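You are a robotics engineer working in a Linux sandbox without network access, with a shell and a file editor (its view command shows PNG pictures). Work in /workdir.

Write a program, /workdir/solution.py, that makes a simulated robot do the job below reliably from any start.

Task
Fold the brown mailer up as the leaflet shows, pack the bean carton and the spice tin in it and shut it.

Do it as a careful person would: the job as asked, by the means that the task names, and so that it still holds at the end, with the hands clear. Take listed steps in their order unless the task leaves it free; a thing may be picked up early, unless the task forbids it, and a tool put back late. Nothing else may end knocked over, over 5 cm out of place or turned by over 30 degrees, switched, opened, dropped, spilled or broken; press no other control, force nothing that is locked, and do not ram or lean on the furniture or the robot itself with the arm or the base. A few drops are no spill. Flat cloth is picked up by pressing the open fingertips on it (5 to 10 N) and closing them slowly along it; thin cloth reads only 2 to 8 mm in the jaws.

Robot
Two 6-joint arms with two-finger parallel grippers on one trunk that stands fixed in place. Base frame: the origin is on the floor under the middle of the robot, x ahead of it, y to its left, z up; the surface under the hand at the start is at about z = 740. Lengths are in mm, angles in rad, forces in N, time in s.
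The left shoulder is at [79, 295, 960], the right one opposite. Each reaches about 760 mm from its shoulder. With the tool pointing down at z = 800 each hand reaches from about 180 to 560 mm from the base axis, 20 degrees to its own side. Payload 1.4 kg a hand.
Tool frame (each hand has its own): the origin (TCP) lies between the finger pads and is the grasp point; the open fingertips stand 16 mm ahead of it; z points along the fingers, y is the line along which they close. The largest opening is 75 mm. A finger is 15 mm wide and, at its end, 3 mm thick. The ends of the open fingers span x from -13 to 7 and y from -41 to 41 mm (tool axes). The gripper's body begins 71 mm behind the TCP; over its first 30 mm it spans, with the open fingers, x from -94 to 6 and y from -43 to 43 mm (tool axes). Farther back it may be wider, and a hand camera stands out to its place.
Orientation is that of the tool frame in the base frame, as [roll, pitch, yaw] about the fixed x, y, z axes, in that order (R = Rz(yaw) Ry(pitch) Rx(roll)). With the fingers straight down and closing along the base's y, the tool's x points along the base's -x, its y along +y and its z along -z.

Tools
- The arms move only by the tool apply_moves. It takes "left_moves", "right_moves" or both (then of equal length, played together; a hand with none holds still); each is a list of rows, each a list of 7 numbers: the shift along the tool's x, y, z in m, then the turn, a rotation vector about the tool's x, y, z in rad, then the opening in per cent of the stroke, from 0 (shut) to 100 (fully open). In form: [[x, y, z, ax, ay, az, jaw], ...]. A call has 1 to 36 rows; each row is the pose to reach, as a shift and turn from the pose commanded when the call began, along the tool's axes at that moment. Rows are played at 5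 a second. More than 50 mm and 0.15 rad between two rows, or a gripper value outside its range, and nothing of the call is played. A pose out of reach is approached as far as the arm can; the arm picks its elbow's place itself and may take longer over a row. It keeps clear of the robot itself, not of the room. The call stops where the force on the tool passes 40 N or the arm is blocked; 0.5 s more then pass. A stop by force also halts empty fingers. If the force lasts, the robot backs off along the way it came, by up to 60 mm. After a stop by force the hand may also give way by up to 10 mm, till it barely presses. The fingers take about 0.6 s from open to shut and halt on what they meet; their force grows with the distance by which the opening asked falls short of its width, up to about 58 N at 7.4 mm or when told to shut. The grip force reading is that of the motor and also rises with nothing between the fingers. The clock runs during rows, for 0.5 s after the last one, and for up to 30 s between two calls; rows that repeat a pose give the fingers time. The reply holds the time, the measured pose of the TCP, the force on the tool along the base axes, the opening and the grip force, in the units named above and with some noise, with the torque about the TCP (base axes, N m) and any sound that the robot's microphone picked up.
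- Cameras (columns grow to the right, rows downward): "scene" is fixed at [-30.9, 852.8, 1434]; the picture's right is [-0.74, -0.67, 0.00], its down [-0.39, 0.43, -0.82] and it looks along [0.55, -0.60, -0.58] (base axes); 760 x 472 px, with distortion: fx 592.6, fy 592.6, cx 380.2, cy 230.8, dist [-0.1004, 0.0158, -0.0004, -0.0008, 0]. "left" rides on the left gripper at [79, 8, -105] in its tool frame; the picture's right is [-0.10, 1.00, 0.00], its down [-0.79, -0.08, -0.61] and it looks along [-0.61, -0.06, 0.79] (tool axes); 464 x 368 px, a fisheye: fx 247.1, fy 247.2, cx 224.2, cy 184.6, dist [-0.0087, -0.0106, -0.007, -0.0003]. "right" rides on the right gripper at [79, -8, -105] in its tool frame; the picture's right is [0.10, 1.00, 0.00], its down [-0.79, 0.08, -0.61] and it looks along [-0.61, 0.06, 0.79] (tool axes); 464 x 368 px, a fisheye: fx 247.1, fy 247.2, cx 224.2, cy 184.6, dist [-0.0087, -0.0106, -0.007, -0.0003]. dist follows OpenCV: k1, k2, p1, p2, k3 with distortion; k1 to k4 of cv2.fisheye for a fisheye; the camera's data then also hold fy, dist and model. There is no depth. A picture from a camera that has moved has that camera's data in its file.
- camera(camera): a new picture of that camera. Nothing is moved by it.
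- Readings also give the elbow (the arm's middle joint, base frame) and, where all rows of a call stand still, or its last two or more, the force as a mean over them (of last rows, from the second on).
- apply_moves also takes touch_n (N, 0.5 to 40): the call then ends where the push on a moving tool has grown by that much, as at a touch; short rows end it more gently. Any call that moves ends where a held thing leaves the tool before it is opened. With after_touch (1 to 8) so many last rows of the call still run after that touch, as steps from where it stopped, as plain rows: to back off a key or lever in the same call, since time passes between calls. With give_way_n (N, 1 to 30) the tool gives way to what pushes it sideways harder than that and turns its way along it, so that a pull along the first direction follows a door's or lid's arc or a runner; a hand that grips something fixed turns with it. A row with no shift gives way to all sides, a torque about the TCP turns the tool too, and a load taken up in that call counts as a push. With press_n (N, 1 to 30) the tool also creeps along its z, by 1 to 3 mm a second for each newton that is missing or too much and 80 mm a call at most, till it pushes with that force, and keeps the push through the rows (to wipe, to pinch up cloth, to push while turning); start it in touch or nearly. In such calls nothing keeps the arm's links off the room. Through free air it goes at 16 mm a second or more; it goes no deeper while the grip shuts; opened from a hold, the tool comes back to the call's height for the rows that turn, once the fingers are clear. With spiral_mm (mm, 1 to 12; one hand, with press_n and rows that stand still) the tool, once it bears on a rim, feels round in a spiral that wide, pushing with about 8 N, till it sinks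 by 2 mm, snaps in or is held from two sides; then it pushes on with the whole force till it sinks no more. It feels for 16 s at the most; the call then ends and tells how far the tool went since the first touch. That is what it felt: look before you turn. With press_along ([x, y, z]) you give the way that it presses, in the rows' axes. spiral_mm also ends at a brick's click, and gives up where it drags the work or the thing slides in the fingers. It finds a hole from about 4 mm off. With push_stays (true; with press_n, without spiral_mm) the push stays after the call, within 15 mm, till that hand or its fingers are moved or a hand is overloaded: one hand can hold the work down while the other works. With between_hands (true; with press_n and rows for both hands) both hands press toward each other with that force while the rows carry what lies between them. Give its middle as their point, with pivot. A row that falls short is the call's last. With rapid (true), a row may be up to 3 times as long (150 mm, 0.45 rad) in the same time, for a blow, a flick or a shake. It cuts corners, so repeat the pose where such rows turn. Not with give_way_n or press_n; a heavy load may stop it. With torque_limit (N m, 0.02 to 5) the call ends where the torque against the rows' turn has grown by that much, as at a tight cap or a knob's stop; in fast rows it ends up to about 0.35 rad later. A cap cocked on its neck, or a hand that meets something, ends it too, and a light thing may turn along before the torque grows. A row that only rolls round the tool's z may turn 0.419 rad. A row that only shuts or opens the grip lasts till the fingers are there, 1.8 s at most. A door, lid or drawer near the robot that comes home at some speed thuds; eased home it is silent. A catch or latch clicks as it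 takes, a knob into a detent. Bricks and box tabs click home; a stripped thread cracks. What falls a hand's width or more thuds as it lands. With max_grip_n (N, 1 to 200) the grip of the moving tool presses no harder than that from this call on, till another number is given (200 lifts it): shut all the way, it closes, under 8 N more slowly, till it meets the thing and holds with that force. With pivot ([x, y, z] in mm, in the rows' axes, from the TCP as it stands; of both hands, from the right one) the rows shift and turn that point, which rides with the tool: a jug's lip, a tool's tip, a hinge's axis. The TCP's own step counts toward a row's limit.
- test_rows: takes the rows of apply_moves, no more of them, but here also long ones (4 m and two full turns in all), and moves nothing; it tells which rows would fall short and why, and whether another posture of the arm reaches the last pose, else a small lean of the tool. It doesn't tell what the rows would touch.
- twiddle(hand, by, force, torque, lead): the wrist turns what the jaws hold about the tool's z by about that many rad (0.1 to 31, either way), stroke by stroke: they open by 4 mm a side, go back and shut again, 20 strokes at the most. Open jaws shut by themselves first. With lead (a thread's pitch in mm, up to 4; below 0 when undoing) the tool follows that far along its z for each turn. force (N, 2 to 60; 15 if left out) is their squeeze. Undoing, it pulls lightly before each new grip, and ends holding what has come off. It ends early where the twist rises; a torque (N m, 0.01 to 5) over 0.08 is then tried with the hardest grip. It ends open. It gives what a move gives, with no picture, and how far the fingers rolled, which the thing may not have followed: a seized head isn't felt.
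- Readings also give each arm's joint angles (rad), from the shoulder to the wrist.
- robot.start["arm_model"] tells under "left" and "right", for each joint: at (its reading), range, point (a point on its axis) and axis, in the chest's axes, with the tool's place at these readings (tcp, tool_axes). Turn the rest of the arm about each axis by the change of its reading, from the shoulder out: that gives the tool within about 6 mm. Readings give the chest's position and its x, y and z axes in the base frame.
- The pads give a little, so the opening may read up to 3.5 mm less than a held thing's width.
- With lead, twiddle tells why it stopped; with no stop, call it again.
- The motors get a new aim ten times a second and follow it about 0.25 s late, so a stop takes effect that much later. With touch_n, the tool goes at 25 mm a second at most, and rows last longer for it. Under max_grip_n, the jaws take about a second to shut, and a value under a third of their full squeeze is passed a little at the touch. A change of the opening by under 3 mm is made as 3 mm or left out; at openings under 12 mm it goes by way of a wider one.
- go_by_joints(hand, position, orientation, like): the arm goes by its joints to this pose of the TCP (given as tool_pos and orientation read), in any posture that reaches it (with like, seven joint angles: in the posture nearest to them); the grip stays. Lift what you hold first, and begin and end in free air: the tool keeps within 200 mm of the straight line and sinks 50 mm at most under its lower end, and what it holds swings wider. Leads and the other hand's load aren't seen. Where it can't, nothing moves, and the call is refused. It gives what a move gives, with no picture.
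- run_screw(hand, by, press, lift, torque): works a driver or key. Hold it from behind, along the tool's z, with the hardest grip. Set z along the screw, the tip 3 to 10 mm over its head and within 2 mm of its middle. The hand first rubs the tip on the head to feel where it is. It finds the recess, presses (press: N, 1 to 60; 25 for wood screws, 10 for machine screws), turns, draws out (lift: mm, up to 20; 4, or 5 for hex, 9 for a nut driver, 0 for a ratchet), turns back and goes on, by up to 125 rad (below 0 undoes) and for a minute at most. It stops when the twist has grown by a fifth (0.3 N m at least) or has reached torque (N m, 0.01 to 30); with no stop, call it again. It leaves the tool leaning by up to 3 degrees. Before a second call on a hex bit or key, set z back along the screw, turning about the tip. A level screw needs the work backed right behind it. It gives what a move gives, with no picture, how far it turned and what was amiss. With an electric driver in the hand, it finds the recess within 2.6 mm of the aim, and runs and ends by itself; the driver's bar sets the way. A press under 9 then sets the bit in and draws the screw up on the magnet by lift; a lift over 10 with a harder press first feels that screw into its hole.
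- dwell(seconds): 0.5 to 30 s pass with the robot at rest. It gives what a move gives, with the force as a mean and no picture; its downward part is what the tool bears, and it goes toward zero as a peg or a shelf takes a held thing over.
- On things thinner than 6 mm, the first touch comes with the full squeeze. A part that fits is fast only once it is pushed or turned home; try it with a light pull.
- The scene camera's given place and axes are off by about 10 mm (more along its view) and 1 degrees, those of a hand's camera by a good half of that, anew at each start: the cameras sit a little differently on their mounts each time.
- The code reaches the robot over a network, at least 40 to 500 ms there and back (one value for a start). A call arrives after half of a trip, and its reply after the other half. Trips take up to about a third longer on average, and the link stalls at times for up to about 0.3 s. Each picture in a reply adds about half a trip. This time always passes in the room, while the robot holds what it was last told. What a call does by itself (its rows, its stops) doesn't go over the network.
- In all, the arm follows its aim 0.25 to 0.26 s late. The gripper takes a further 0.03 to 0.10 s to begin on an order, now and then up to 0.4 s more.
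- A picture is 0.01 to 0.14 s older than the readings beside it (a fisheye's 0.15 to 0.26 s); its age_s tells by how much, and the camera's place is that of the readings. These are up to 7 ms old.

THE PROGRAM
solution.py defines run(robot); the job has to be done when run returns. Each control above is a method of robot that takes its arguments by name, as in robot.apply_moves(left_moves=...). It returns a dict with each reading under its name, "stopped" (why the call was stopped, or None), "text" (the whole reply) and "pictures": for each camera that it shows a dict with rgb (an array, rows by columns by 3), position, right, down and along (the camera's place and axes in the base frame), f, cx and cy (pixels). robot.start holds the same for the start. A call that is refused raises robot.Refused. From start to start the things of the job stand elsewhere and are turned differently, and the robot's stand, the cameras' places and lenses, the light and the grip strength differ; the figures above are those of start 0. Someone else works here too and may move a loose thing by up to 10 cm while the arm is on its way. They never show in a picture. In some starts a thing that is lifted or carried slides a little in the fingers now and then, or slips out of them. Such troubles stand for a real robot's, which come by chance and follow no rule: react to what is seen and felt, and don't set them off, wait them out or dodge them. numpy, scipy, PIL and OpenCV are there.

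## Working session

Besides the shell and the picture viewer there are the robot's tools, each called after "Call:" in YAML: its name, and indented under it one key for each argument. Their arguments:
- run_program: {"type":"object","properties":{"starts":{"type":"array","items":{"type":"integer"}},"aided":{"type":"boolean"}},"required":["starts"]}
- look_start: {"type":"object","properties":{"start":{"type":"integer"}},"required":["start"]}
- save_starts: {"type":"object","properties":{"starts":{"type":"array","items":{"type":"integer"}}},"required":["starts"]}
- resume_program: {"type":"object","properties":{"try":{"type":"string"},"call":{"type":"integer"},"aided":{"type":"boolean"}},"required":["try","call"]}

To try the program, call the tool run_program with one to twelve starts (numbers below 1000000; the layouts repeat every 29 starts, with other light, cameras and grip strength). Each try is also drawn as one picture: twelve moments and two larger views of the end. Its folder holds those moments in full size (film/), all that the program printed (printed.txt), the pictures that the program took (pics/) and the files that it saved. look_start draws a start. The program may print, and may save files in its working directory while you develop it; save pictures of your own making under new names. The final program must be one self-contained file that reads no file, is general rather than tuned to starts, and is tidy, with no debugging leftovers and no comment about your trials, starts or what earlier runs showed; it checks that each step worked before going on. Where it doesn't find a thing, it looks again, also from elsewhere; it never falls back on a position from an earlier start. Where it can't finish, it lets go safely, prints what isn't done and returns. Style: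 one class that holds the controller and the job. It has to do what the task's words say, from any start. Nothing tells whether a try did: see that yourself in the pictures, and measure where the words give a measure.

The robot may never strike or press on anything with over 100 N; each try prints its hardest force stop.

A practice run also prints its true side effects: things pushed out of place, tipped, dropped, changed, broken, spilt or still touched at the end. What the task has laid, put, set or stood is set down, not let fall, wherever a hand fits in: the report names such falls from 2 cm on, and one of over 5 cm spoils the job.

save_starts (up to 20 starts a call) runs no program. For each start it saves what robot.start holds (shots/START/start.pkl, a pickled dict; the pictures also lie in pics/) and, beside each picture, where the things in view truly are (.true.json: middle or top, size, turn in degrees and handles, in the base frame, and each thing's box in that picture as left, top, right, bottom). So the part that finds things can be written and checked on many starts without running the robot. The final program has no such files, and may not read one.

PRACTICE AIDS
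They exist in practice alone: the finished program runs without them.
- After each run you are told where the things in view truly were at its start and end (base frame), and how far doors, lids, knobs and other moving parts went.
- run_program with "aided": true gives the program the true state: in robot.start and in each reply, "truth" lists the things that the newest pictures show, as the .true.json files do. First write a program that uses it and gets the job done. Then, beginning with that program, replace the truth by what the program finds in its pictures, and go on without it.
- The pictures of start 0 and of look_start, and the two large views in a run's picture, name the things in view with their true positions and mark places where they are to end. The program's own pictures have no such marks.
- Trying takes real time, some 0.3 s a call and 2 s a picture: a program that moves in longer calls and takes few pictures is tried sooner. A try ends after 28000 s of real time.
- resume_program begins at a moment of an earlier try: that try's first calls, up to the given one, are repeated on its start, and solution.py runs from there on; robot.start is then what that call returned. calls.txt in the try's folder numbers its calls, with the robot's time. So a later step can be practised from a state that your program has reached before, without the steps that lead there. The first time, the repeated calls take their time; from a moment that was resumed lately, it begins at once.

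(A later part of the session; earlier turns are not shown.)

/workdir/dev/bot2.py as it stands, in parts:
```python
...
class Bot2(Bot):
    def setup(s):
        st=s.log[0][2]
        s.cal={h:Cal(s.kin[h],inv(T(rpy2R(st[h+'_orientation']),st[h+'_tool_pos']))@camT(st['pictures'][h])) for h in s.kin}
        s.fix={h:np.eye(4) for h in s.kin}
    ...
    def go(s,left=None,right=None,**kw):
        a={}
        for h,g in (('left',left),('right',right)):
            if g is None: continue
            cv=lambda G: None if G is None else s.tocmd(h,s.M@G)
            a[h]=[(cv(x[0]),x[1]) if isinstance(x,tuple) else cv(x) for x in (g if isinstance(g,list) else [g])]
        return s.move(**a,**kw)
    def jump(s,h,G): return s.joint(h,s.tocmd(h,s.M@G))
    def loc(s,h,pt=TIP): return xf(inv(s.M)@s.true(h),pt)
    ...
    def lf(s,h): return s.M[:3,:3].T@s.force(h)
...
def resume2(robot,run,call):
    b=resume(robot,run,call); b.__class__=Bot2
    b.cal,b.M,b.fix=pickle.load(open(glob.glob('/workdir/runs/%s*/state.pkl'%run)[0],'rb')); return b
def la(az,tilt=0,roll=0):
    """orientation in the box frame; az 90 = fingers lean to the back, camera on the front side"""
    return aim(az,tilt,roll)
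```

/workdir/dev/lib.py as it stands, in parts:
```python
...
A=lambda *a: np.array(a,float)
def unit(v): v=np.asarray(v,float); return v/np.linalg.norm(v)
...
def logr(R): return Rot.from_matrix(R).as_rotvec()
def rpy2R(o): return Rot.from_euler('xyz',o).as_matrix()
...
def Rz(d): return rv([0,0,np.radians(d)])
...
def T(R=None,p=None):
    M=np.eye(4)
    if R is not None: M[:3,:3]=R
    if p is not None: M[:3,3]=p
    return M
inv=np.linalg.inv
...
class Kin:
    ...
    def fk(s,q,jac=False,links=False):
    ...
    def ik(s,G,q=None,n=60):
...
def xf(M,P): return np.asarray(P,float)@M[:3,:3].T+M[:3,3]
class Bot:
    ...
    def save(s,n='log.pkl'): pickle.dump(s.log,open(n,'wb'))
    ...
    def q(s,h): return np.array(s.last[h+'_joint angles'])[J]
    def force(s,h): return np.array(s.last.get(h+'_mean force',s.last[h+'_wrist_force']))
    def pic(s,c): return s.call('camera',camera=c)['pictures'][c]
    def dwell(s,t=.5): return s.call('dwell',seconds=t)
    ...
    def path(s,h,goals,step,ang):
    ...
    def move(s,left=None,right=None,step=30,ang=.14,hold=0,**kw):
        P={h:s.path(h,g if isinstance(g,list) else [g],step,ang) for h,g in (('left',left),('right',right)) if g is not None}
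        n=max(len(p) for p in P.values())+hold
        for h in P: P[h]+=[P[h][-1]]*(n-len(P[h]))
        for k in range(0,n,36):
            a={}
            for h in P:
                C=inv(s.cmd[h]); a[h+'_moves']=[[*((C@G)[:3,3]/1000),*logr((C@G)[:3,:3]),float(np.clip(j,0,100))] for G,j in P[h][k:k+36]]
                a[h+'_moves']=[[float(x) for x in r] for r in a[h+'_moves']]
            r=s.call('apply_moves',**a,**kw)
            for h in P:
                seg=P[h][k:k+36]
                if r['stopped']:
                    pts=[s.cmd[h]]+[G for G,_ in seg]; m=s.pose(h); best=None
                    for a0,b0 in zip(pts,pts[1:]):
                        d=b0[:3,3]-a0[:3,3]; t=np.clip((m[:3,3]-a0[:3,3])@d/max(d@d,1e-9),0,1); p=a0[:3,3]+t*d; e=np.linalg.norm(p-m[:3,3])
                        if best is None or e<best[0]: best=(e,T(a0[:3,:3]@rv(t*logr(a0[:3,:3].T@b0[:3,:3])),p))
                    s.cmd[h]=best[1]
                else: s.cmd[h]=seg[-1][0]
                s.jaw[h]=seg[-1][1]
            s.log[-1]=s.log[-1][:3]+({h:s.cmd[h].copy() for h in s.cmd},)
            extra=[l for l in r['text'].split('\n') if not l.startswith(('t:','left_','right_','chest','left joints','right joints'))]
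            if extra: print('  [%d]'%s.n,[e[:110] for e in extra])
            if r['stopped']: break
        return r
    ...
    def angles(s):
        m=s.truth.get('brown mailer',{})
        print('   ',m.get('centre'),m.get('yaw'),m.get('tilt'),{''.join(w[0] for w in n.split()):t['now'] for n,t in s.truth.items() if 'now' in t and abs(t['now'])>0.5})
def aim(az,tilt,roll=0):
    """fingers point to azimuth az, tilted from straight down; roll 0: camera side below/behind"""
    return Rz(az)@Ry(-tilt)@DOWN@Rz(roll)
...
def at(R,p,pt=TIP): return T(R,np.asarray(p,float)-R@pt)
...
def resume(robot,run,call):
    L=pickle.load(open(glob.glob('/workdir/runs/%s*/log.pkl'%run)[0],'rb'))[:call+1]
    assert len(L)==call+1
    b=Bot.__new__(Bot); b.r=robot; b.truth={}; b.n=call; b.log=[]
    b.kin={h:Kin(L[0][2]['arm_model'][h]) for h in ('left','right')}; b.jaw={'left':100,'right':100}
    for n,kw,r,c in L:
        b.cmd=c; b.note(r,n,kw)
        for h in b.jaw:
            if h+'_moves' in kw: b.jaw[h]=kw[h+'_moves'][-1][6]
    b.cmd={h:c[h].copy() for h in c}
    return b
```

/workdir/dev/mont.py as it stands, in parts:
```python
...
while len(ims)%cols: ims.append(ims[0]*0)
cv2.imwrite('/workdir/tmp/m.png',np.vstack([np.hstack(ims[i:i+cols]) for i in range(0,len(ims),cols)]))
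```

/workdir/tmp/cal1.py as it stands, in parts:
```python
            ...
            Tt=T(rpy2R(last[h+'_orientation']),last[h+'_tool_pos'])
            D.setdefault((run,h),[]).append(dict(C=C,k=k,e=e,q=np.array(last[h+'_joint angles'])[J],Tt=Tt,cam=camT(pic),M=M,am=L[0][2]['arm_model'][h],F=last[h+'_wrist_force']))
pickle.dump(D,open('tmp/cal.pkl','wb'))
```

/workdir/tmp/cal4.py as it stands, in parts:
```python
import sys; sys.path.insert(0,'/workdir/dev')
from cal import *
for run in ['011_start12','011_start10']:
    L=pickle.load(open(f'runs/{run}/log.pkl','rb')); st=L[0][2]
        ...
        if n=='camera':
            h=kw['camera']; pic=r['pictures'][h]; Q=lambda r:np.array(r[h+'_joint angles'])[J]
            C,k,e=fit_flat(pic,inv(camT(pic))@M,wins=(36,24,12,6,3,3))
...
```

```bash
cd /workdir; cat > tmp/c1.py <<'E'
import sys,re,collections; sys.path.insert(0,'/workdir/dev')
from lib import *
D=pickle.load(open('runs/020_start12/coll.pkl','rb'))
c=collections.Counter(re.sub(r'[-\d.]+(?= mm| rad)','#',d[-1])[:170] for d in D)
for k,v in c.most_common(14): print(v,k)
E
python3 tmp/c1.py
```

```text
705 right hand would fall short: row 2 (row 2: the arm would meet the other arm; short by # mm and # rad; another posture of the arm reaches the last pose)
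699 left hand would fall short: row 2 (row 2: the arm would meet the other arm; short by # mm and # rad; another posture of the arm reaches the last pose)
360 every row is in reach
197 right hand would fall short: row 1, 2 (row 1: the arm would meet the robot's body; short by # mm and # rad; another posture of the arm reaches the last pose)
178 left hand would fall short: row 1, 2 (row 1: the arm would meet the robot's body; short by # mm and # rad; another posture of the arm reaches the last pose)
173 right hand would fall short: row 2 (row 2: the arm would meet the other arm; short by # mm and # rad; no clear posture reaches the last pose from here; it does with the t
160 left hand would fall short: row 2 (row 2: the arm would meet the other arm; short by # mm and # rad; no clear posture reaches the last pose from here; it does with the to
150 left hand would fall short: row 1, 2 (row 1: the arm would meet the robot's body; short by # mm and # rad; no clear posture reaches the last pose from here; it does with 
59 right hand would fall short: row 1, 2 (row 1: the arm would meet the robot's body; short by # mm and # rad; no clear posture reaches the last pose from here; it does with
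37 left hand would fall short: row 2 (row 2: the arm would meet the other arm; short by # mm and # rad; another posture of the arm reaches the last pose)
right hand would fa
30 left hand would fall short: row 1, 2 (row 1: the arm would meet the robot's body; short by # mm and # rad; no clear posture reaches the last pose from here)
right hand wo
27 left hand would fall short: row 2 (row 2: joint 4 at its end (1 is at the shoulder); short by # mm and # rad; no clear posture reaches the last pose from here; it does wi
25 right hand would fall short: row 2 (row 2: joint 4 at its end (1 is at the shoulder); short by # mm and # rad; no clear posture reaches the last pose from here; it does w
23 right hand would fall short: row 1, 2 (row 1: the arm would meet the robot's body; short by # mm and # rad; no clear posture reaches the last pose from here)
```

```bash
cd /workdir; cat > tmp/c2.py <<'E'
import sys,re,collections; sys.path.insert(0,'/workdir/dev')
from lib import *
from scipy.optimize import least_squares
D=pickle.load(open('runs/020_start12/coll.pkl','rb'))
am=pickle.load(open('shots/12/start.pkl','rb'))['arm_model']; K={h:Kin(am[h]) for h in ('left','right')}
def frames(h,q):
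    M,pt,ax=K[h].fk(q,links=True); sg=1 if h=='left' else -1
    F=[]
    for a,b_,y in ((1,2,ax[1]),(2,3,ax[2]),(3,4,ax[3])):
        x=unit(pt[b_]-pt[a]); y=unit(y-x*(x@y)); F.append(T(np.c_[x,y,np.cross(x,y)],pt[a]))
    z=M[:3,2]; x=unit(ax[4]-z*(z@ax[4])); F.append(T(np.c_[x,np.cross(z,x),z],M[:3,3]))
    F.append(M@np.diag([1,sg,1,1.])); return np.array(F)
B=[];Fr=[]
for a,La,qa,S,G,q2,tx in D:
    o='right' if a=='left' else 'left'
    m=re.match(o+r' hand would fall short: row 2 \(row 2: the arm would meet the other arm; short by ([\d.]+) mm and ([\d.]+) rad[^\n]*$',tx)
    if m and float(m[2])<.02 and float(m[1])<285:
        P=T(G[:3,:3],G[:3,3]+unit(S[:3,3]-G[:3,3])*float(m[1])); q,e=K[o].ik(P,q2)
        if e<.1: B.append((frames(a,qa),frames(o,q)))
    elif tx.startswith('every'):
        q,e=K[o].ik(G,q2)
        if e<.1: Fr.append((frames(a,qa),frames(o,q)))
B=np.array(B);Fr=np.array(Fr);print(B.shape,Fr.shape)
M,pt,ax=K['left'].fk(A(0,.7,1.4,.87,1.57,0),links=True); F=frames('left',A(0,.7,1.4,.87,1.57,0))
for f in F: print(xf(inv(f),pt[2:]).round(0).tolist(),xf(inv(f),M[:3,3]))
pickle.dump((B,Fr),open('tmp/collB.pkl','wb'))
E
python3 tmp/c2.py
```

```text
(1724, 2, 5, 4, 4) (358, 2, 5, 4, 4)
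[[264.0, -0.0, 0.0], [365.0, 0.0, -231.0], [348.0, 0.0, -313.0], [295.0, 0.0, -315.0]] [ 176.59   -0.09 -386.85]
[[0.0, 0.0, 0.0], [252.0, 0.0, 0.0], [321.0, 0.0, -49.0], [301.0, -0.0, -98.0]] [ 319.61   -0.12 -234.84]
[[-205.0, -0.0, -147.0], [0.0, 0.0, 0.0], [84.0, 0.0, 0.0], [96.0, -0.0, -52.0]] [ 191.27   -0.14 -152.01]
[[-182.0, 0.0, -352.0], [44.0, 0.0, -240.0], [84.0, 0.0, -166.0], [44.0, 0.0, -131.0]] [0. 0. 0.]
[[182.0, -0.0, -352.0], [-44.0, -0.0, -240.0], [-84.0, -0.0, -166.0], [-44.0, -0.0, -131.0]] [0. 0. 0.]
```

```bash
cd /workdir; sed -i 's/F.append(T(np.c_\[x,np.cross(z,x),z\],M\[:3,3\]))/F.append(T(np.c_[x,np.cross(z,x),z],pt[5]))/' tmp/c2.py; python3 tmp/c2.py; cat > tmp/c3.py <<'E'
import sys; sys.path.insert(0,'/workdir/dev')
from lib import *
B,Fr=pickle.load(open('tmp/collB.pkl','rb'))
S=[]
def cap(f,a,b,r,n):
    for t in np.linspace(0,1,n): S.append([f,*(A(*a)*(1-t)+A(*b)*t),r])
cap(0,(130,0,0),(264,0,0),50,3); cap(1,(30,0,50),(240,0,10),42,6); cap(2,(0,-20,0),(0,20,0),40,2); cap(2,(50,0,20),(84,0,0),40,2)
cap(3,(50,0,-35),(0,0,-35),40,3); cap(3,(0,0,0),(0,0,20),42,2)
for y in (-22,22): cap(4,(-75,y,-88),(-15,y,-88),30,3)
cap(4,(30,8,-120),(85,8,-120),28,3); cap(4,(-50,0,-55),(-10,0,-45),30,2);cap(4,(-20,0,-25),(0,0,8),16,3)
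S=np.array(S); fi=S[:,0].astype(int); X=S[:,1:].copy(); X0=X.copy(); n=len(S)
def dist(B,X):
    C=np.einsum('basij,sj->basi',B[:,:,fi,:3,:3],X[:,:3])+B[:,:,fi,:3,3]
    V=C[:,0,:,None]-C[:,1,None]; L=np.linalg.norm(V,axis=-1); d=(L-X[:,3,None]-X[None,:,3]).reshape(len(B),-1)
    k=d.argmin(1); i,j=k//n,k%n; a=np.arange(len(B)); u=V[a,i,j]/L[a,i,j,None]
    Jm=np.zeros((len(B),n,4))
    np.add.at(Jm,(a,i),np.c_[np.einsum('bij,bi->bj',B[a,0,fi[i],:3,:3],u),-np.ones(len(B))]); np.add.at(Jm,(a,j),np.c_[-np.einsum('bij,bi->bj',B[a,1,fi[j],:3,:3],u),-np.ones(len(B))])
    return d[a,k],Jm.reshape(len(B),-1),i,j
for it in range(80):
    d,Jm,i,j=dist(B,X); d2,J2,_,_=dist(Fr,X); m=d2<0
    r=np.r_[d,d2[m]];Jm=np.r_[Jm,J2[m]]; w=1/(1+(r/(15 if it<20 else 5))**2)
    X+=.6*np.linalg.solve(Jm.T@(Jm*w[:,None])+(1+.03)*np.eye(4*n),-Jm.T@(w*r)-.03*(X-X0).ravel()).reshape(n,4)
    if it%20==0 or it==79: print(it,np.percentile(d,[2,10,50,90,98]),m.sum())
for k in range(n): print(fi[k],X[k].round(0),(i==k).sum()+(j==k).sum())
np.save('dev/spheres.npy',np.c_[fi,X])
E
python3 tmp/c3.py
```

```text
(1724, 2, 5, 4, 4) (358, 2, 5, 4, 4)
[[264.0, -0.0, 0.0], [365.0, 0.0, -231.0], [348.0, 0.0, -313.0], [295.0, 0.0, -315.0]] [ 176.59   -0.09 -386.85]
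[[0.0, 0.0, 0.0], [252.0, 0.0, 0.0], [321.0, 0.0, -49.0], [301.0, -0.0, -98.0]] [ 319.61   -0.12 -234.84]
[[-205.0, -0.0, -147.0], [0.0, 0.0, 0.0], [84.0, 0.0, 0.0], [96.0, -0.0, -52.0]] [ 191.27   -0.14 -152.01]
[[-226.0, 0.0, -221.0], [0.0, 0.0, -109.0], [40.0, -0.0, -35.0], [0.0, -0.0, 0.0]] [-43.94  -0.01 131.02]
[[182.0, -0.0, -352.0], [-44.0, -0.0, -240.0], [-84.0, -0.0, -166.0], [-44.0, -0.0, -131.0]] [0. 0. 0.]Traceback (most recent call last):
  File "/workdir/tmp/c3.py", line 20, in <module>
    d,Jm,i,j=dist(B,X); d2,J2,_,_=dist(Fr,X); m=d2<0
             ~~~~^^^^^
  File "/workdir/tmp/c3.py", line 13, in dist
    C=np.einsum('basij,sj->basi',B[:,:,fi,:3,:3],X[:,:3])+B[:,:,fi,:3,3]
      ~~~~~~~~~~~~~~~~~~~~~~~~~~~~~~~~~~~~~~~~~~~~~~~~~~~^~~~~~~~~~~~~~~
ValueError: operands could not be broadcast together with shapes (1724,2,32,3) (32,1724,2,3) 
```

```bash
cd /workdir; sed -i 's/C=np.einsum(.basij,sj->basi.,B\[:,:,fi,:3,:3\],X\[:,:3\])+B\[:,:,fi,:3,3\]/Bf=B[:,:,fi]; C=np.einsum("basij,sj->basi",Bf[...,:3,:3],X[:,:3])+Bf[...,:3,3]/' tmp/c3.py; python3 tmp/c3.py
```

```text
0 [-47.34 -35.49  -4.36  11.42  19.09] 291
20 [-7.95 -4.69  0.1   4.77  8.54] 69
40 [-8.06 -4.6   0.07  4.7   8.67] 62
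60 [-8.08 -4.58  0.09  4.75  8.96] 59
79 [-8.09 -4.56  0.09  4.69  8.93] 61
0 [130.   0.   0.  50.] 0
0 [198.  -3.  -0.  53.] 1
0 [264.  12.  10.  67.] 3
1 [30.  0. 50. 42.] 0
1 [71. -2. 39. 38.] 0
1 [88. -8. 19. 48.] 20
1 [160.   2.  16.  33.] 9
1 [214.   2.  11.  44.] 63
1 [240.  -9.  14.  36.] 22
2 [11. -8. -0. 43.] 202
2 [12.  4. -5. 45.] 189
2 [78. -0. 34. 32.] 636
2 [103.   1.  24.  32.] 1103
3 [ 96.  37. -30.  -5.] 173
3 [ 11.  10. -23.  21.] 91
3 [ -1.   7. -49.  25.] 56
3 [ -5.   2. -21.  29.] 130
3 [-4.  1.  0. 10.] 0
4 [-90. -35. -78.  10.] 168
4 [-47. -49. -84.   2.] 55
4 [  3. -44. -78.   2.] 47
4 [-95.  30. -69.   7.] 107
4 [-44.  27. -76.   4.] 13
4 [  3.  36. -78.   5.] 7
4 [  28.  -12. -124.   -4.] 28
4 [  65.   -4. -117.    3.] 44
4 [  90.    8. -122.   14.] 209
4 [-50.  -7. -27.   3.] 20
4 [  4.   0. -43.   5.] 9
4 [-16.  10. -19.   5.] 12
4 [-21. -13.   5.   4.] 15
4 [15. -7.  4.  5.] 16
```

```bash
cd /workdir; cat > dev/coll.py <<'E'
from lib import *
SP=np.load('/workdir/dev/spheres.npy'); FI=SP[:,0].astype(int)
_am=pickle.load(open('/workdir/shots/12/start.pkl','rb'))['arm_model']; K={h:Kin(_am[h]) for h in ('left','right')}
def frames(h,q):
    M,pt,ax=K[h].fk(q,links=True); sg=1 if h=='left' else -1
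    F=[]
    for a,b_,y in ((1,2,ax[1]),(2,3,ax[2]),(3,4,ax[3])):
        x=unit(pt[b_]-pt[a]); y=unit(y-x*(x@y)); F.append(T(np.c_[x,y,np.cross(x,y)],pt[a]))
    z=M[:3,2]; x=unit(ax[4]-z*(z@ax[4])); F.append(T(np.c_[x,np.cross(z,x),z],pt[5]))
    F.append(M@np.diag([1,sg,1,1.])); return np.array(F)
def centres(h,q):
    F=frames(h,q)[FI]; return np.einsum('sij,sj->si',F[:,:3,:3],SP[:,1:4])+F[:,:3,3]
def gapq(ql,qr):
    a,b=centres('left',ql),centres('right',qr)
    return (np.linalg.norm(a[:,None]-b[None],axis=-1)-SP[:,4,None]-SP[None,:,4]).min()
def gap(L,R,M=np.eye(4)):
    ql,e1=K['left'].ik(M@L); qr,e2=K['right'].ik(M@R)
    if e1>.2: return -1000
    if e2>.2: return -2000
    return round(gapq(ql,qr))
E
cat > tmp/g.py <<'E'
import sys; sys.path.insert(0,'/workdir/dev')
from coll import *
M=T(Rz(-94),[376,-12,740])
P=lambda R,X,r,a: at(R,[X,-61.6-r*np.cos(np.radians(a)),r*np.sin(np.radians(a))])
for X in (30,60):
 for tl in (0,15,30):
  for laz,lt,y in ((60,20,100),(30,30,100),(30,40,60),(0,35,100)):
    print(X,tl,laz,lt,y,[gap(at(aim(laz,lt),[X-10,y,3]),P(aim(180,tl),X,55,a),M) for a in (0,60,120,170)])
E
python3 tmp/g.py
```

```text
30 0 60 20 100 [16, -15, -33, -40]
30 0 30 30 100 [39, 7, -40, -37]
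30 0 30 40 60 [2, -47, -62, -43]
30 0 0 35 100 [50, 15, -23, -20]
30 15 60 20 100 [46, 6, -41, -36]
30 15 30 30 100 [51, 11, -36, -50]
30 15 30 40 60 [6, -22, -25, -43]
30 15 0 35 100 [72, 39, -3, -18]
30 30 60 20 100 [69, 29, -17, -24]
30 30 30 30 100 [69, 38, -3, -1]
30 30 30 40 60 [36, 24, 2, -5]
30 30 0 35 100 [103, 69, 29, 21]
60 0 60 20 100 [16, -13, -29, -41]
60 0 30 30 100 [42, 3, -45, -36]
60 0 30 40 60 [-1, -46, -60, -41]
60 0 0 35 100 [54, 14, -27, -24]
60 15 60 20 100 [40, 5, -42, -38]
60 15 30 30 100 [49, 10, -38, -49]
60 15 30 40 60 [5, -20, -25, -46]
60 15 0 35 100 [74, 39, -4, -19]
60 30 60 20 100 [69, 29, -18, -23]
60 30 30 30 100 [68, 37, 0, 3]
60 30 30 40 60 [38, 28, 2, -6]
60 30 0 35 100 [101, 70, 30, 24]
```

```bash
cd /workdir; cat > tmp/k.py <<'E'
import sys; sys.path.insert(0,'/workdir/dev')
from coll import *
X=[];Y=[]
for run in ('013','014','015','016','017','012','011_start12'):
    try: L=pickle.load(open(glob.glob('runs/%s*/log.pkl'%run)[0],'rb'))
    except Exception as e: print(run,e); continue
    for n,kw,r,c in L[(0 if run in('013','012','011_start12') else 39):]:
        if n!='apply_moves' or r['stopped'] or 'out of reach' in r['text']: continue
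        for h in c:
            if h+'_mean force' not in r: continue
            q=np.array(r[h+'_joint angles'])[J]; M,Jm=K[h].fk(q,True); P=T(rpy2R(r[h+'_orientation']),r[h+'_tool_pos'])
            e=np.r_[c[h][:3,3]-P[:3,3],logr(c[h][:3,:3]@P[:3,:3].T)]
            dq=np.linalg.solve(Jm,e); tau=Jm.T@np.r_[np.array(r[h+'_wrist_force'])/1000,r[h+'_torque']]
            if np.abs(dq).max()<.15: X.append(dq);Y.append(-tau)
X=np.array(X);Y=np.array(Y);print(len(X))
import PIL.Image as I
im=np.full((600,900,3),255,'u1')
for j in range(6):
    k=(X[:,j]@Y[:,j])/(X[:,j]@X[:,j]); print(j,round(k,1),np.corrcoef(X[:,j],Y[:,j])[0,1].round(2),X[:,j].std().round(4),np.std(Y[:,j]-k*X[:,j]).round(2))
    sx,sy=140/np.abs(X[:,j]).max(),140/np.abs(Y[:,j]).max(); ox,oy=150+300*(j%3),150+300*(j//3)
    for x,y in zip(X[:,j],Y[:,j]): cv2.circle(im,(int(ox+x*sx),int(oy-y*sy)),2,(200,0,0),-1)
    cv2.putText(im,'%.3f %.2f'%(140/sx,140/sy),(ox-140,oy-130),0,.5,(0,0,0))
cv2.imwrite('tmp/m.png',im)
E
python3 tmp/k.py
```

```text
012 list index out of range
268
0 176.8 0.65 0.0018 0.37
1 241.0 0.76 0.005 0.94
2 10.4 0.03 0.0038 0.72
3 9.6 0.19 0.0088 0.44
4 11.5 0.61 0.0072 0.12
5 5.2 0.53 0.0071 0.06
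```

View /workdir/tmp/m.png

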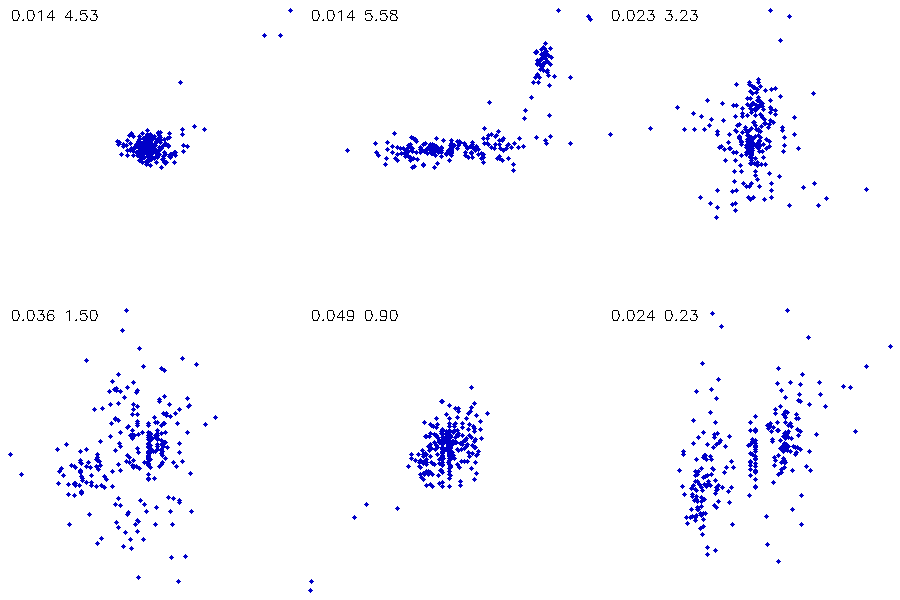

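```bash
cd /workdir; cat > solution.py <<'E'
import sys; sys.path.insert(0,'/workdir/dev')
from bot2 import *
def run(robot):
    b=resume2(robot,'013',38); b.fix['right']=np.eye(4)
    RL=la(0,35); X=30
    b.go(left=[at(la(30,25),[-50,0,25]),at(RL,[X-10,100,12])],hold=2)
    R,pt,jaw=la(180,30),A(5,0,16),0
    b.jump('right',at(R,[X,-136,40],pt))
    b.go(right=(at(R,[X,-136,8],pt),jaw),hold=3)
    for z in (3,0,-3,-6,-9,-12):
        b.go(left=at(RL,[X-10,100,z]),step=4,hold=2); print(z,b.loc('left'),b.lf('left'),end=''); b.angles()
    b.go(right=at(R,[X,-136,-4],pt),step=4,hold=2); print(b.loc('right',pt),b.lf('right'))
    b.go(right=[at(R,[X,-121,-3],pt)]+[at(R,[X,-121,z],pt) for z in np.arange(-3,3,.5)],step=4,hold=0); print(b.loc('right',pt),b.lf('right'),b.lf('left'))
    P=lambda r,a: at(R,[X,-61.6-r*np.cos(np.radians(a)),r*np.sin(np.radians(a))],pt)
    b.go(right=[P(59,a) for a in np.arange(4,21,2)]); b.angles(); b.save()
    if b.truth['front wall']['now']<3: return
    for a in (30,40,50,60):
        b.go(right=P(58,a),step=4); print(a,b.loc('right',pt),b.lf('right'),end=''); b.angles()
    print('CALL',b.n)
    for a in (70,90,110,130,150,160,170):
        b.go(right=[P(50,x) for x in np.arange(50,a+1,10)],step=12,hold=2); print(a,b.loc('right',pt),b.lf('right'),end=''); b.angles()
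        b.go(right=[P(50,x) for x in np.arange(a,9,-10)],step=20,hold=2); b.angles()
        if a in (90,130): b.dwell(10); b.angles()
    b.dwell(5); b.angles(); b.dwell(20); b.angles()
    b.save()
E
```

```text
(no output)
```

Call:
resume_program:
  try: "013_start12"
  call: 38
  aided: true

```text
start 12: the program ran to its end; ended at 77 s after 12 calls; force stops 0; side effects: sampler back is still touched; sampler front is still touched; picture: runs/021_start12/film.png
truly, at the start (base frame, mm): brown mailer middle [376.0, -12.0, 741.0], turned -94.0 degrees; bean carton middle [499.0, 350.0, 751.0], turned -21.0 degrees; brown mailer inside top [380.0, -13.0, 743.0], turned -94.0 degrees; spice tin middle [559.0, -252.0, 749.0], turned -167.0 degrees; brown mailer right inner wall middle [361.0, -223.0, 741.0], turned to 0.0 degrees (shut 90.0, open 0.0); brown mailer right wall top middle [364.0, -187.0, 741.0], turned to 0.0 degrees (shut 90.0, open 0.0); brown mailer right outer wall middle [367.0, -149.0, 741.0], turned to 0.0 degrees (shut 90.0, open 0.0); brown mailer right front ear middle [273.0, -133.0, 741.0], turned to -0.0 degrees (shut 90.0, open 0.0); brown mailer left inner wall middle [391.0, 199.0, 741.0], turned to 0.0 degrees (shut 90.0, open 0.0); brown mailer right back ear middle [461.0, -146.0, 741.0], turned to 0.0 degrees (shut 90.0, open 0.0); brown mailer left wall top middle [388.0, 162.0, 741.0], turned to 0.0 degrees (shut 90.0, open 0.0); brown mailer left front ear middle [291.0, 122.0, 741.0], turned to -0.0 degrees (shut 90.0, open 0.0)
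truly, at the end (base frame, mm): brown mailer middle [380.0, -14.0, 746.0], turned -94.0 degrees; bean carton middle [499.0, 350.0, 751.0], turned -21.0 degrees; brown mailer inside top [384.0, -15.0, 747.0], turned -94.0 degrees; spice tin middle [559.0, -252.0, 749.0], turned -167.0 degrees; brown mailer back wall middle [475.0, -22.0, 742.0], turned to 4.3 degrees (shut 90.0, open 0.0); brown mailer front wall middle [286.0, -7.0, 754.0], turned to 1.4 degrees (shut 90.0, open 0.0); brown mailer lid middle [569.0, -29.0, 741.0], turned to 0.1 degrees (shut 90.0, open 0.0); brown mailer right front ear middle [277.0, -134.0, 754.0], turned to 0.0 degrees (shut 90.0, open 0.0); brown mailer right back ear middle [464.0, -149.0, 742.0], turned to 0.0 degrees (shut 90.0, open 0.0); brown mailer left back ear middle [484.0, 106.0, 742.0], turned to 0.0 degrees (shut 90.0, open 0.0); brown mailer right lid wing middle [560.0, -146.0, 742.0], turned to 0.0 degrees (shut 90.0, open 0.0); brown mailer left lid wing middle [579.0, 88.0, 742.0], turned to 0.0 degrees (shut 90.0, open 0.0); brown mailer right outer wall middle [370.0, -151.0, 746.0], turned to 0.1 degrees (shut 90.0, open 0.0); brown mailer left front ear middle [297.0, 120.0, 754.0], turned to 0.0 degrees (shut 90.0, open 0.0); brown mailer left outer wall middle [391.0, 123.0, 746.0], turned to 0.1 degrees (shut 90.0, open 0.0); brown mailer tuck flap middle [659.0, -36.0, 742.0], turned to -0.0 degrees (shut 90.0, open 0.0)
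truly, parts that move: brown mailer right inner wall turns from 90 (shut) to 0 (open) degrees: 0 at the start, 0 to 0 on the way, 0 at the end; brown mailer right wall top turns from 90 (shut) to 0 (open) degrees: 0 at the start, 0 to 0 on the way, 0 at the end; brown mailer right outer wall turns from 90 (shut) to 0 (open) degrees: 0 at the start, 0 to 0.1 on the way, 0.1 at the end; brown mailer right front ear turns from 90 (shut) to 0 (open) degrees: -0 at the start, -0 to -0 on the way, 0 at the end; brown mailer left inner wall turns from 90 (shut) to 0 (open) degrees: 0 at the start, 0 to 0 on the way, -0 at the end; brown mailer right back ear turns from 90 (shut) to 0 (open) degrees: 0 at the start, 0 to 0 on the way, 0 at the end; brown mailer left wall top turns from 90 (shut) to 0 (open) degrees: 0 at the start, 0 to 0 on the way, 0 at the end; brown mailer left front ear turns from 90 (shut) to 0 (open) degrees: -0 at the start, -0 to -0 on the way, 0 at the end
3 [19.12 99.76  4.6 ] [-0.11 -0.56  1.43]    [376.0, -12.0, 741.0] -94.0 0 {}
0 [19.12 99.72  1.91] [-0.27 -0.46  1.27]    [376.0, -12.0, 741.0] -94.0 0 {}
-3 [19.36 99.49  0.18] [-1.33 -2.17  3.69]    [376.0, -12.0, 742.0] -94.0 0 {}
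-6 [20.15 98.7  -0.29] [-1.77 -1.8   6.46]    [376.0, -12.0, 742.0] -94.0 0 {}
-9 [21.62 98.35 -0.7 ] [-3.27 -3.13  9.85]    [376.0, -13.0, 742.0] -94.0 0 {}
-12 [21.37 98.12 -1.81] [-3.42 -1.85 13.22]    [376.0, -13.0, 742.0] -94.0 0 {}
[  32.22 -138.32   -0.78] [ 7.12 -2.19 23.28]
[  33.44 -131.74    0.26] [ 0.65 -0.65  0.5 ] [-4.09 -1.61 14.2 ]
    [380.0, -14.0, 746.0] -94.0 4 {'fw': 1.4, 'bw': 4.2}
```

```bash
cd /workdir; cat > tmp/g.py <<'E'
import sys; sys.path.insert(0,'/workdir/dev')
from coll import *
M=T(Rz(-94),[376,-12,740])
P=lambda R,X,r,a: at(R,[X,-61.6-r*np.cos(np.radians(a)),r*np.sin(np.radians(a))])
for X,XL in ((30,20),(30,-20),(60,-20)):
 for tl in (15,30):
  for laz,lt,y in ((0,35,50),(-20,35,50),(-20,45,50),(0,45,50)):
    print(X,XL,tl,laz,lt,y,[gap(at(aim(laz,lt),[XL,y,3]),P(aim(180,tl),X,55,a),M) for a in (0,60,120,170)])
E
python3 tmp/g.py
```

```text
30 20 15 0 35 50 [43, 5, -43, -39]
30 20 15 -20 35 50 [66, 26, -21, -37]
30 20 15 -20 45 50 [79, 42, 2, -14]
30 20 15 0 45 50 [45, 18, -13, -10]
30 20 30 0 35 50 [61, 34, 8, 10]
30 20 30 -20 35 50 [70, 53, 10, 7]
30 20 30 -20 45 50 [76, 69, 23, 7]
30 20 30 0 45 50 [73, 57, 15, 13]
30 -20 15 0 35 50 [59, 25, -8, -3]
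30 -20 15 -20 35 50 [69, 46, 1, -6]
30 -20 15 -20 45 50 [73, 62, 13, 8]
30 -20 15 0 45 50 [67, 44, 19, 16]
30 -20 30 0 35 50 [77, 64, 27, 3]
30 -20 30 -20 35 50 [75, 60, 21, -2]
30 -20 30 -20 45 50 [88, 67, 26, 1]
30 -20 30 0 45 50 [82, 64, 22, -7]
60 -20 15 0 35 50 [70, 45, 16, 10]
60 -20 15 -20 35 50 [66, 54, 7, 6]
60 -20 15 -20 45 50 [75, 62, 15, 9]
60 -20 15 0 45 50 [71, 59, 9, 5]
60 -20 30 0 35 50 [84, 66, 25, -3]
60 -20 30 -20 35 50 [82, 63, 28, 12]
60 -20 30 -20 45 50 [97, 78, 44, 30]
60 -20 30 0 45 50 [91, 71, 35, 19]
```

```bash
cd /workdir; cat > solution.py <<'E'
import sys; sys.path.insert(0,'/workdir/dev')
from bot2 import *
def run(robot):
    b=resume2(robot,'013',38); b.fix['right']=np.eye(4)
    RL=la(0,40); X=30; PY=50
    b.go(left=[at(la(30,25),[-50,0,25]),at(RL,[X-10,PY,12])],hold=2)
    R,pt,jaw=la(180,30),A(5,0,16),0
    b.jump('right',at(R,[X,-136,40],pt))
    b.go(right=(at(R,[X,-136,8],pt),jaw),hold=3)
    for z in (-6,-12,-16):
        b.go(left=at(RL,[X-10,PY,z]),step=4,hold=2); print(z,b.loc('left'),b.lf('left'),end=''); b.angles()
    b.go(right=at(R,[X,-136,-2],pt),step=4,hold=2); print(b.loc('right',pt),b.lf('right'))
    b.go(right=[at(R,[X,-121,-1],pt)]+[at(R,[X,-121,z],pt) for z in np.arange(-1,3,.5)],step=4,hold=2); print(b.loc('right',pt),b.lf('right'),b.lf('left'),end=''); b.angles()
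    P=lambda r,a: at(R,[X,-61.6-r*np.cos(np.radians(a)),r*np.sin(np.radians(a))],pt)
    b.go(right=[P(59,a) for a in np.arange(4,21,2)]); b.angles(); b.save()
    if b.truth['front wall']['now']<3: return
    for a in (30,40,50,60):
        b.go(right=P(58,a),step=4,hold=2); print(a,b.loc('right',pt),b.lf('right'),end=''); b.angles()
    print('CALL',b.n)
    for a in (70,90,110,130,150,160,170):
        b.go(right=[P(50,x) for x in np.arange(50,a+1,10)],step=12,hold=2); print(a,b.loc('right',pt),b.lf('right'),end=''); b.angles()
        b.go(right=[P(50,x) for x in np.arange(a,9,-10)],step=20,hold=2); b.angles()
        if a in (90,130): b.dwell(10); b.angles()
    b.dwell(5); b.angles(); b.dwell(20); b.angles()
    b.save()
E
```

```text
(no output)
```

Call:
resume_program:
  try: "013_start12"
  call: 38
  aided: true

```text
start 12: the program ran to its end; ended at 73 s after 9 calls; force stops 0; side effects: sampler is still touched; picture: runs/022_start12/film.png
truly, at the start (base frame, mm): brown mailer middle [376.0, -12.0, 741.0], turned -94.0 degrees; bean carton middle [499.0, 350.0, 751.0], turned -21.0 degrees; brown mailer inside top [380.0, -13.0, 743.0], turned -94.0 degrees; spice tin middle [559.0, -252.0, 749.0], turned -167.0 degrees; brown mailer right inner wall middle [361.0, -223.0, 741.0], turned to 0.0 degrees (shut 90.0, open 0.0); brown mailer right wall top middle [364.0, -187.0, 741.0], turned to 0.0 degrees (shut 90.0, open 0.0); brown mailer right outer wall middle [367.0, -149.0, 741.0], turned to 0.0 degrees (shut 90.0, open 0.0); brown mailer right front ear middle [273.0, -133.0, 741.0], turned to -0.0 degrees (shut 90.0, open 0.0); brown mailer left inner wall middle [391.0, 199.0, 741.0], turned to 0.0 degrees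 (shut 90.0, open 0.0); brown mailer right back ear middle [461.0, -146.0, 741.0], turned to 0.0 degrees (shut 90.0, open 0.0); brown mailer left wall top middle [388.0, 162.0, 741.0], turned to 0.0 degrees (shut 90.0, open 0.0); brown mailer left front ear middle [291.0, 122.0, 741.0], turned to -0.0 degrees (shut 90.0, open 0.0)
truly, at the end (base frame, mm): brown mailer middle [380.0, -20.0, 741.0], turned -94.0 degrees; bean carton middle [499.0, 350.0, 751.0], turned -21.0 degrees; brown mailer inside top [384.0, -20.0, 743.0], turned -94.0 degrees; spice tin middle [559.0, -252.0, 749.0], turned -167.0 degrees; brown mailer back wall middle [476.0, -27.0, 741.0], turned to 0.0 degrees (shut 90.0, open 0.0); brown mailer front wall middle [285.0, -13.0, 742.0], turned to 1.2 degrees (shut 90.0, open 0.0); brown mailer right front ear middle [277.0, -140.0, 742.0], turned to 0.0 degrees (shut 90.0, open 0.0); brown mailer right back ear middle [465.0, -154.0, 742.0], turned to 0.0 degrees (shut 90.0, open 0.0); brown mailer lid middle [569.0, -34.0, 741.0], turned to -0.0 degrees (shut 90.0, open 0.0); brown mailer right outer wall middle [370.0, -157.0, 742.0], turned to 0.0 degrees (shut 90.0, open 0.0); brown mailer left back ear middle [483.0, 100.0, 742.0], turned to 0.0 degrees (shut 90.0, open 0.0); brown mailer left outer wall middle [390.0, 117.0, 742.0], turned to 0.0 degrees (shut 90.0, open 0.0); brown mailer left front ear middle [296.0, 114.0, 742.0], turned to 0.0 degrees (shut 90.0, open 0.0); brown mailer right wall top middle [367.0, -194.0, 742.0], turned to -0.0 degrees (shut 90.0, open 0.0); brown mailer right lid wing middle [561.0, -151.0, 742.0], turned to 0.0 degrees (shut 90.0, open 0.0); brown mailer left lid wing middle [578.0, 83.0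, 742.0], turned to 0.0 degrees (shut 90.0, open 0.0)
truly, parts that move: brown mailer right inner wall turns from 90 (shut) to 0 (open) degrees: 0 at the start, 0 to 0 on the way, -0 at the end; brown mailer right wall top turns from 90 (shut) to 0 (open) degrees: 0 at the start, 0 to 0 on the way, -0 at the end; brown mailer right outer wall turns from 90 (shut) to 0 (open) degrees: 0 at the start, 0 to 0 on the way, 0 at the end; brown mailer right front ear turns from 90 (shut) to 0 (open) degrees: -0 at the start, -0 to -0 on the way, 0 at the end; brown mailer left inner wall turns from 90 (shut) to 0 (open) degrees: 0 at the start, 0 to 0 on the way, -0 at the end; brown mailer right back ear turns from 90 (shut) to 0 (open) degrees: 0 at the start, 0 to 0 on the way, 0 at the end; brown mailer left wall top turns from 90 (shut) to 0 (open) degrees: 0 at the start, 0 to 0 on the way, 0 at the end; brown mailer left front ear turns from 90 (shut) to 0 (open) degrees: -0 at the start, -0 to -0 on the way, 0 at the end
-6 [21.07 47.8  -0.3 ] [-3.57 -3.8   9.02]    [376.0, -13.0, 741.0] -94.0 0 {}
-12 [24.4  49.44 -1.46] [-5.21 -2.57 14.34]    [378.0, -16.0, 741.0] -94.0 0 {}
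-16 [26.73 50.71 -2.05] [-6.95 -3.58 18.6 ]    [379.0, -19.0, 741.0] -94.0 0 {}
[  32.79 -137.55   -0.87] [ 4.35 -1.63 14.82]
[  32.62 -128.07    0.96] [ 1.22 -1.8  -0.79] [-6.48 -3.1  17.55]    [380.0, -19.0, 742.0] -94.0 0 {}
    [380.0, -20.0, 741.0] -94.0 0 {'fw': 1.2}
```

```bash
cd /workdir; cat > tmp/k.py <<'E'
import sys; sys.path.insert(0,'/workdir/dev')
from coll import *
for run in ('013','021','022'):
    L=pickle.load(open(glob.glob('runs/%s*/log.pkl'%run)[0],'rb'))
    for n,kw,r,c in L[39:]:
        if n!='apply_moves' or r['stopped'] or 'out of reach' in r['text']: continue
        for h in c:
            if h+'_mean force' not in r or h+'_moves' not in kw: continue
            q=np.array(r[h+'_joint angles'])[J]; M,Jm=K[h].fk(q,True); P=T(rpy2R(r[h+'_orientation']),r[h+'_tool_pos'])
            e=np.r_[c[h][:3,3]-P[:3,3],logr(c[h][:3,:3]@P[:3,:3].T)]
            dq=np.linalg.solve(Jm,e); tau=-Jm.T@np.r_[np.array(r[h+'_mean force'])/1000,r[h+'_torque']]
            if np.linalg.norm(r[h+'_mean force'])>3 or run!='013': print(run,h[0],(dq*1000).round(0),tau.round(2))
E
python3 tmp/k.py
```

```text
013 r [  3.   4.  -0. -14. -29.  17.] [ 0.71  0.43 -0.55 -0.71 -0.41  0.11]
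013 r [  0.  10.  -2. -11.  -9.  -4.] [ 0.26  1.28  0.38 -0.4   0.12 -0.1 ]
013 r [ 13.  14.   3. -33. -49.  16.] [ 3.5   5.03  3.11 -0.2  -0.9   0.11]
013 r [ -0.   4.   3. -24.  -3.   4.] [ 0.21  1.26 -0.2  -0.68  0.26  0.11]
013 r [ 11.  11.   6. -36. -48.  18.] [ 3.63  5.24  2.42 -0.39 -0.88  0.09]
013 r [  3.  12.   4. -23.   6.  -5.] [ 1.81  2.89  1.36 -0.23  0.4   0.01]
013 r [ 14.  14.   5. -22.   1.  12.] [ 4.87  5.02  2.38 -0.3  -0.11  0.12]
013 r [ 1.  3. -2. -9.  8. -4.] [-0.23  0.4  -0.68 -0.79  0.16 -0.04]
013 r [  5.   5.  -2. -13. -18.  20.] [ 0.71 -0.1  -1.09 -0.83 -0.39  0.14]
021 l [ -2.   2.  -0.  10. -11. -10.] [-0.12  0.05 -0.6  -0.57  0.06 -0.1 ]
021 r [ 1.  3.  1. -8. -5. -6.] [-0.16  0.29  0.23  0.05  0.15 -0.08]
021 l [ -1.   1.   7. -13.  -9.  -8.] [-0.06  0.56  0.16 -0.11  0.04 -0.09]
021 l [ -1.   2.   7. -14.  -9.  -8.] [-0.02  0.51  0.15 -0.09  0.05 -0.03]
021 l [ -1.   4.   8. -17.  -5.  -8.] [-0.02  1.3   0.12 -0.46  0.21 -0.17]
021 l [  0.   8.  10. -24.   5.  -7.] [ 0.27  2.75  0.96 -0.27  0.26 -0.13]
021 l [  1.   8.  18. -34.  14.  -6.] [ 0.49  4.07  1.26 -0.55  0.41 -0.18]
021 l [  3.  13.  15. -36.  19.  -6.] [ 0.95  5.99  2.55 -0.14  0.47 -0.14]
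021 r [  1.  16.   2. -30.   4.  -9.] [ 0.5   5.32  1.34 -0.2   0.27 -0.14]
022 l [ -2.   7. -10.  20. -12. -10.] [-0.21  0.08 -0.65 -0.49  0.12 -0.1 ]
022 r [ -1.   4.   1. -11. -11.  -8.] [-0.14  0.37  0.29  0.08  0.1  -0.07]
022 l [  1.  13.  -1. -12.  14.  -9.] [ 0.26  3.13  0.46 -0.58  0.51 -0.22]
022 l [  2.  18.   3.  -9.  29. -10.] [ 1.24  5.65  1.96 -0.18  0.59 -0.17]
022 l [  4.  23.   1.   0.  41. -13.] [ 1.63  7.35  2.5  -0.2   0.76 -0.21]
022 r [ -2.   8.   3. -26.  -7.  -7.] [ 0.19  3.37  0.84 -0.16  0.17 -0.04]
022 r [ -2.  -3.   1. -21.  17. -14.] [-0.26 -0.66 -1.08 -0.54  0.16 -0.14]
```

```bash
cd /workdir; cat >> dev/bot2.py <<'E'
KQ=A(300,330,330,20,19,10)
def _push(s,h,G,F,pt=TIP):
    """pose to command so that the point pt of the tool at G pushes with F (box frame)"""
    W=s.M@G; q,e=s.kin[h].ik(W,s.q(h)); M,Jm=s.kin[h].fk(q,True); F=s.M[:3,:3]@np.asarray(F,float)
    tau=Jm.T@np.r_[F,np.cross(W[:3,:3]@pt,F)]/1000
    return inv(s.M)@s.kin[h].fk(q+tau/KQ)@inv(M)@W
Bot2.push=_push
E
cat > solution.py <<'E'
import sys; sys.path.insert(0,'/workdir/dev')
from bot2 import *
def run(robot):
    b=resume2(robot,'013',38); b.fix['right']=np.eye(4)
    RL=la(0,40); X=30; PY=50
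    b.go(left=[at(la(30,25),[-50,0,25]),at(RL,[X-10,PY,12])],hold=2)
    R,pt,jaw=la(180,30),A(5,0,16),0
    b.jump('right',at(R,[X,-136,40],pt))
    b.go(right=(at(R,[X,-136,8],pt),jaw),hold=3)
    G=at(RL,[X-10,PY,0])
    b.go(left=G,step=4,hold=1)
    for f in (5,10,20):
        b.go(left=b.push('left',G,[0,0,-f]),step=4,hold=2); print(f,b.loc('left'),b.lf('left'),end=''); b.angles()
    b.go(right=at(R,[X,-136,-2],pt),step=4,hold=2); print(b.loc('right',pt),b.lf('right'))
    b.go(right=[at(R,[X,-121,-1],pt)]+[at(R,[X,-121,z],pt) for z in np.arange(-1,3,.5)],step=4,hold=2); print(b.loc('right',pt),b.lf('right'),b.lf('left'),end=''); b.angles()
    P=lambda r,a: at(R,[X,-61.6-r*np.cos(np.radians(a)),r*np.sin(np.radians(a))],pt)
    b.go(right=[P(59,a) for a in np.arange(4,21,2)]); b.angles(); b.save()
    if b.truth['front wall']['now']<3: return
    for a in (30,40,50,60):
        b.go(right=P(58,a),step=4,hold=2); print(a,b.loc('right',pt),b.lf('right'),end=''); b.angles()
    print('CALL',b.n)
    for a in (70,90,110,130,150,160,170):
        b.go(right=[P(50,x) for x in np.arange(50,a+1,10)],step=12,hold=2); print(a,b.loc('right',pt),b.lf('right'),end=''); b.angles()
        b.go(right=[P(50,x) for x in np.arange(a,9,-10)],step=20,hold=2); b.angles()
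        if a in (90,130): b.dwell(10); b.angles()
    b.dwell(5); b.angles(); b.dwell(20); b.angles()
    b.save()
E
```

```text
(no output)
```

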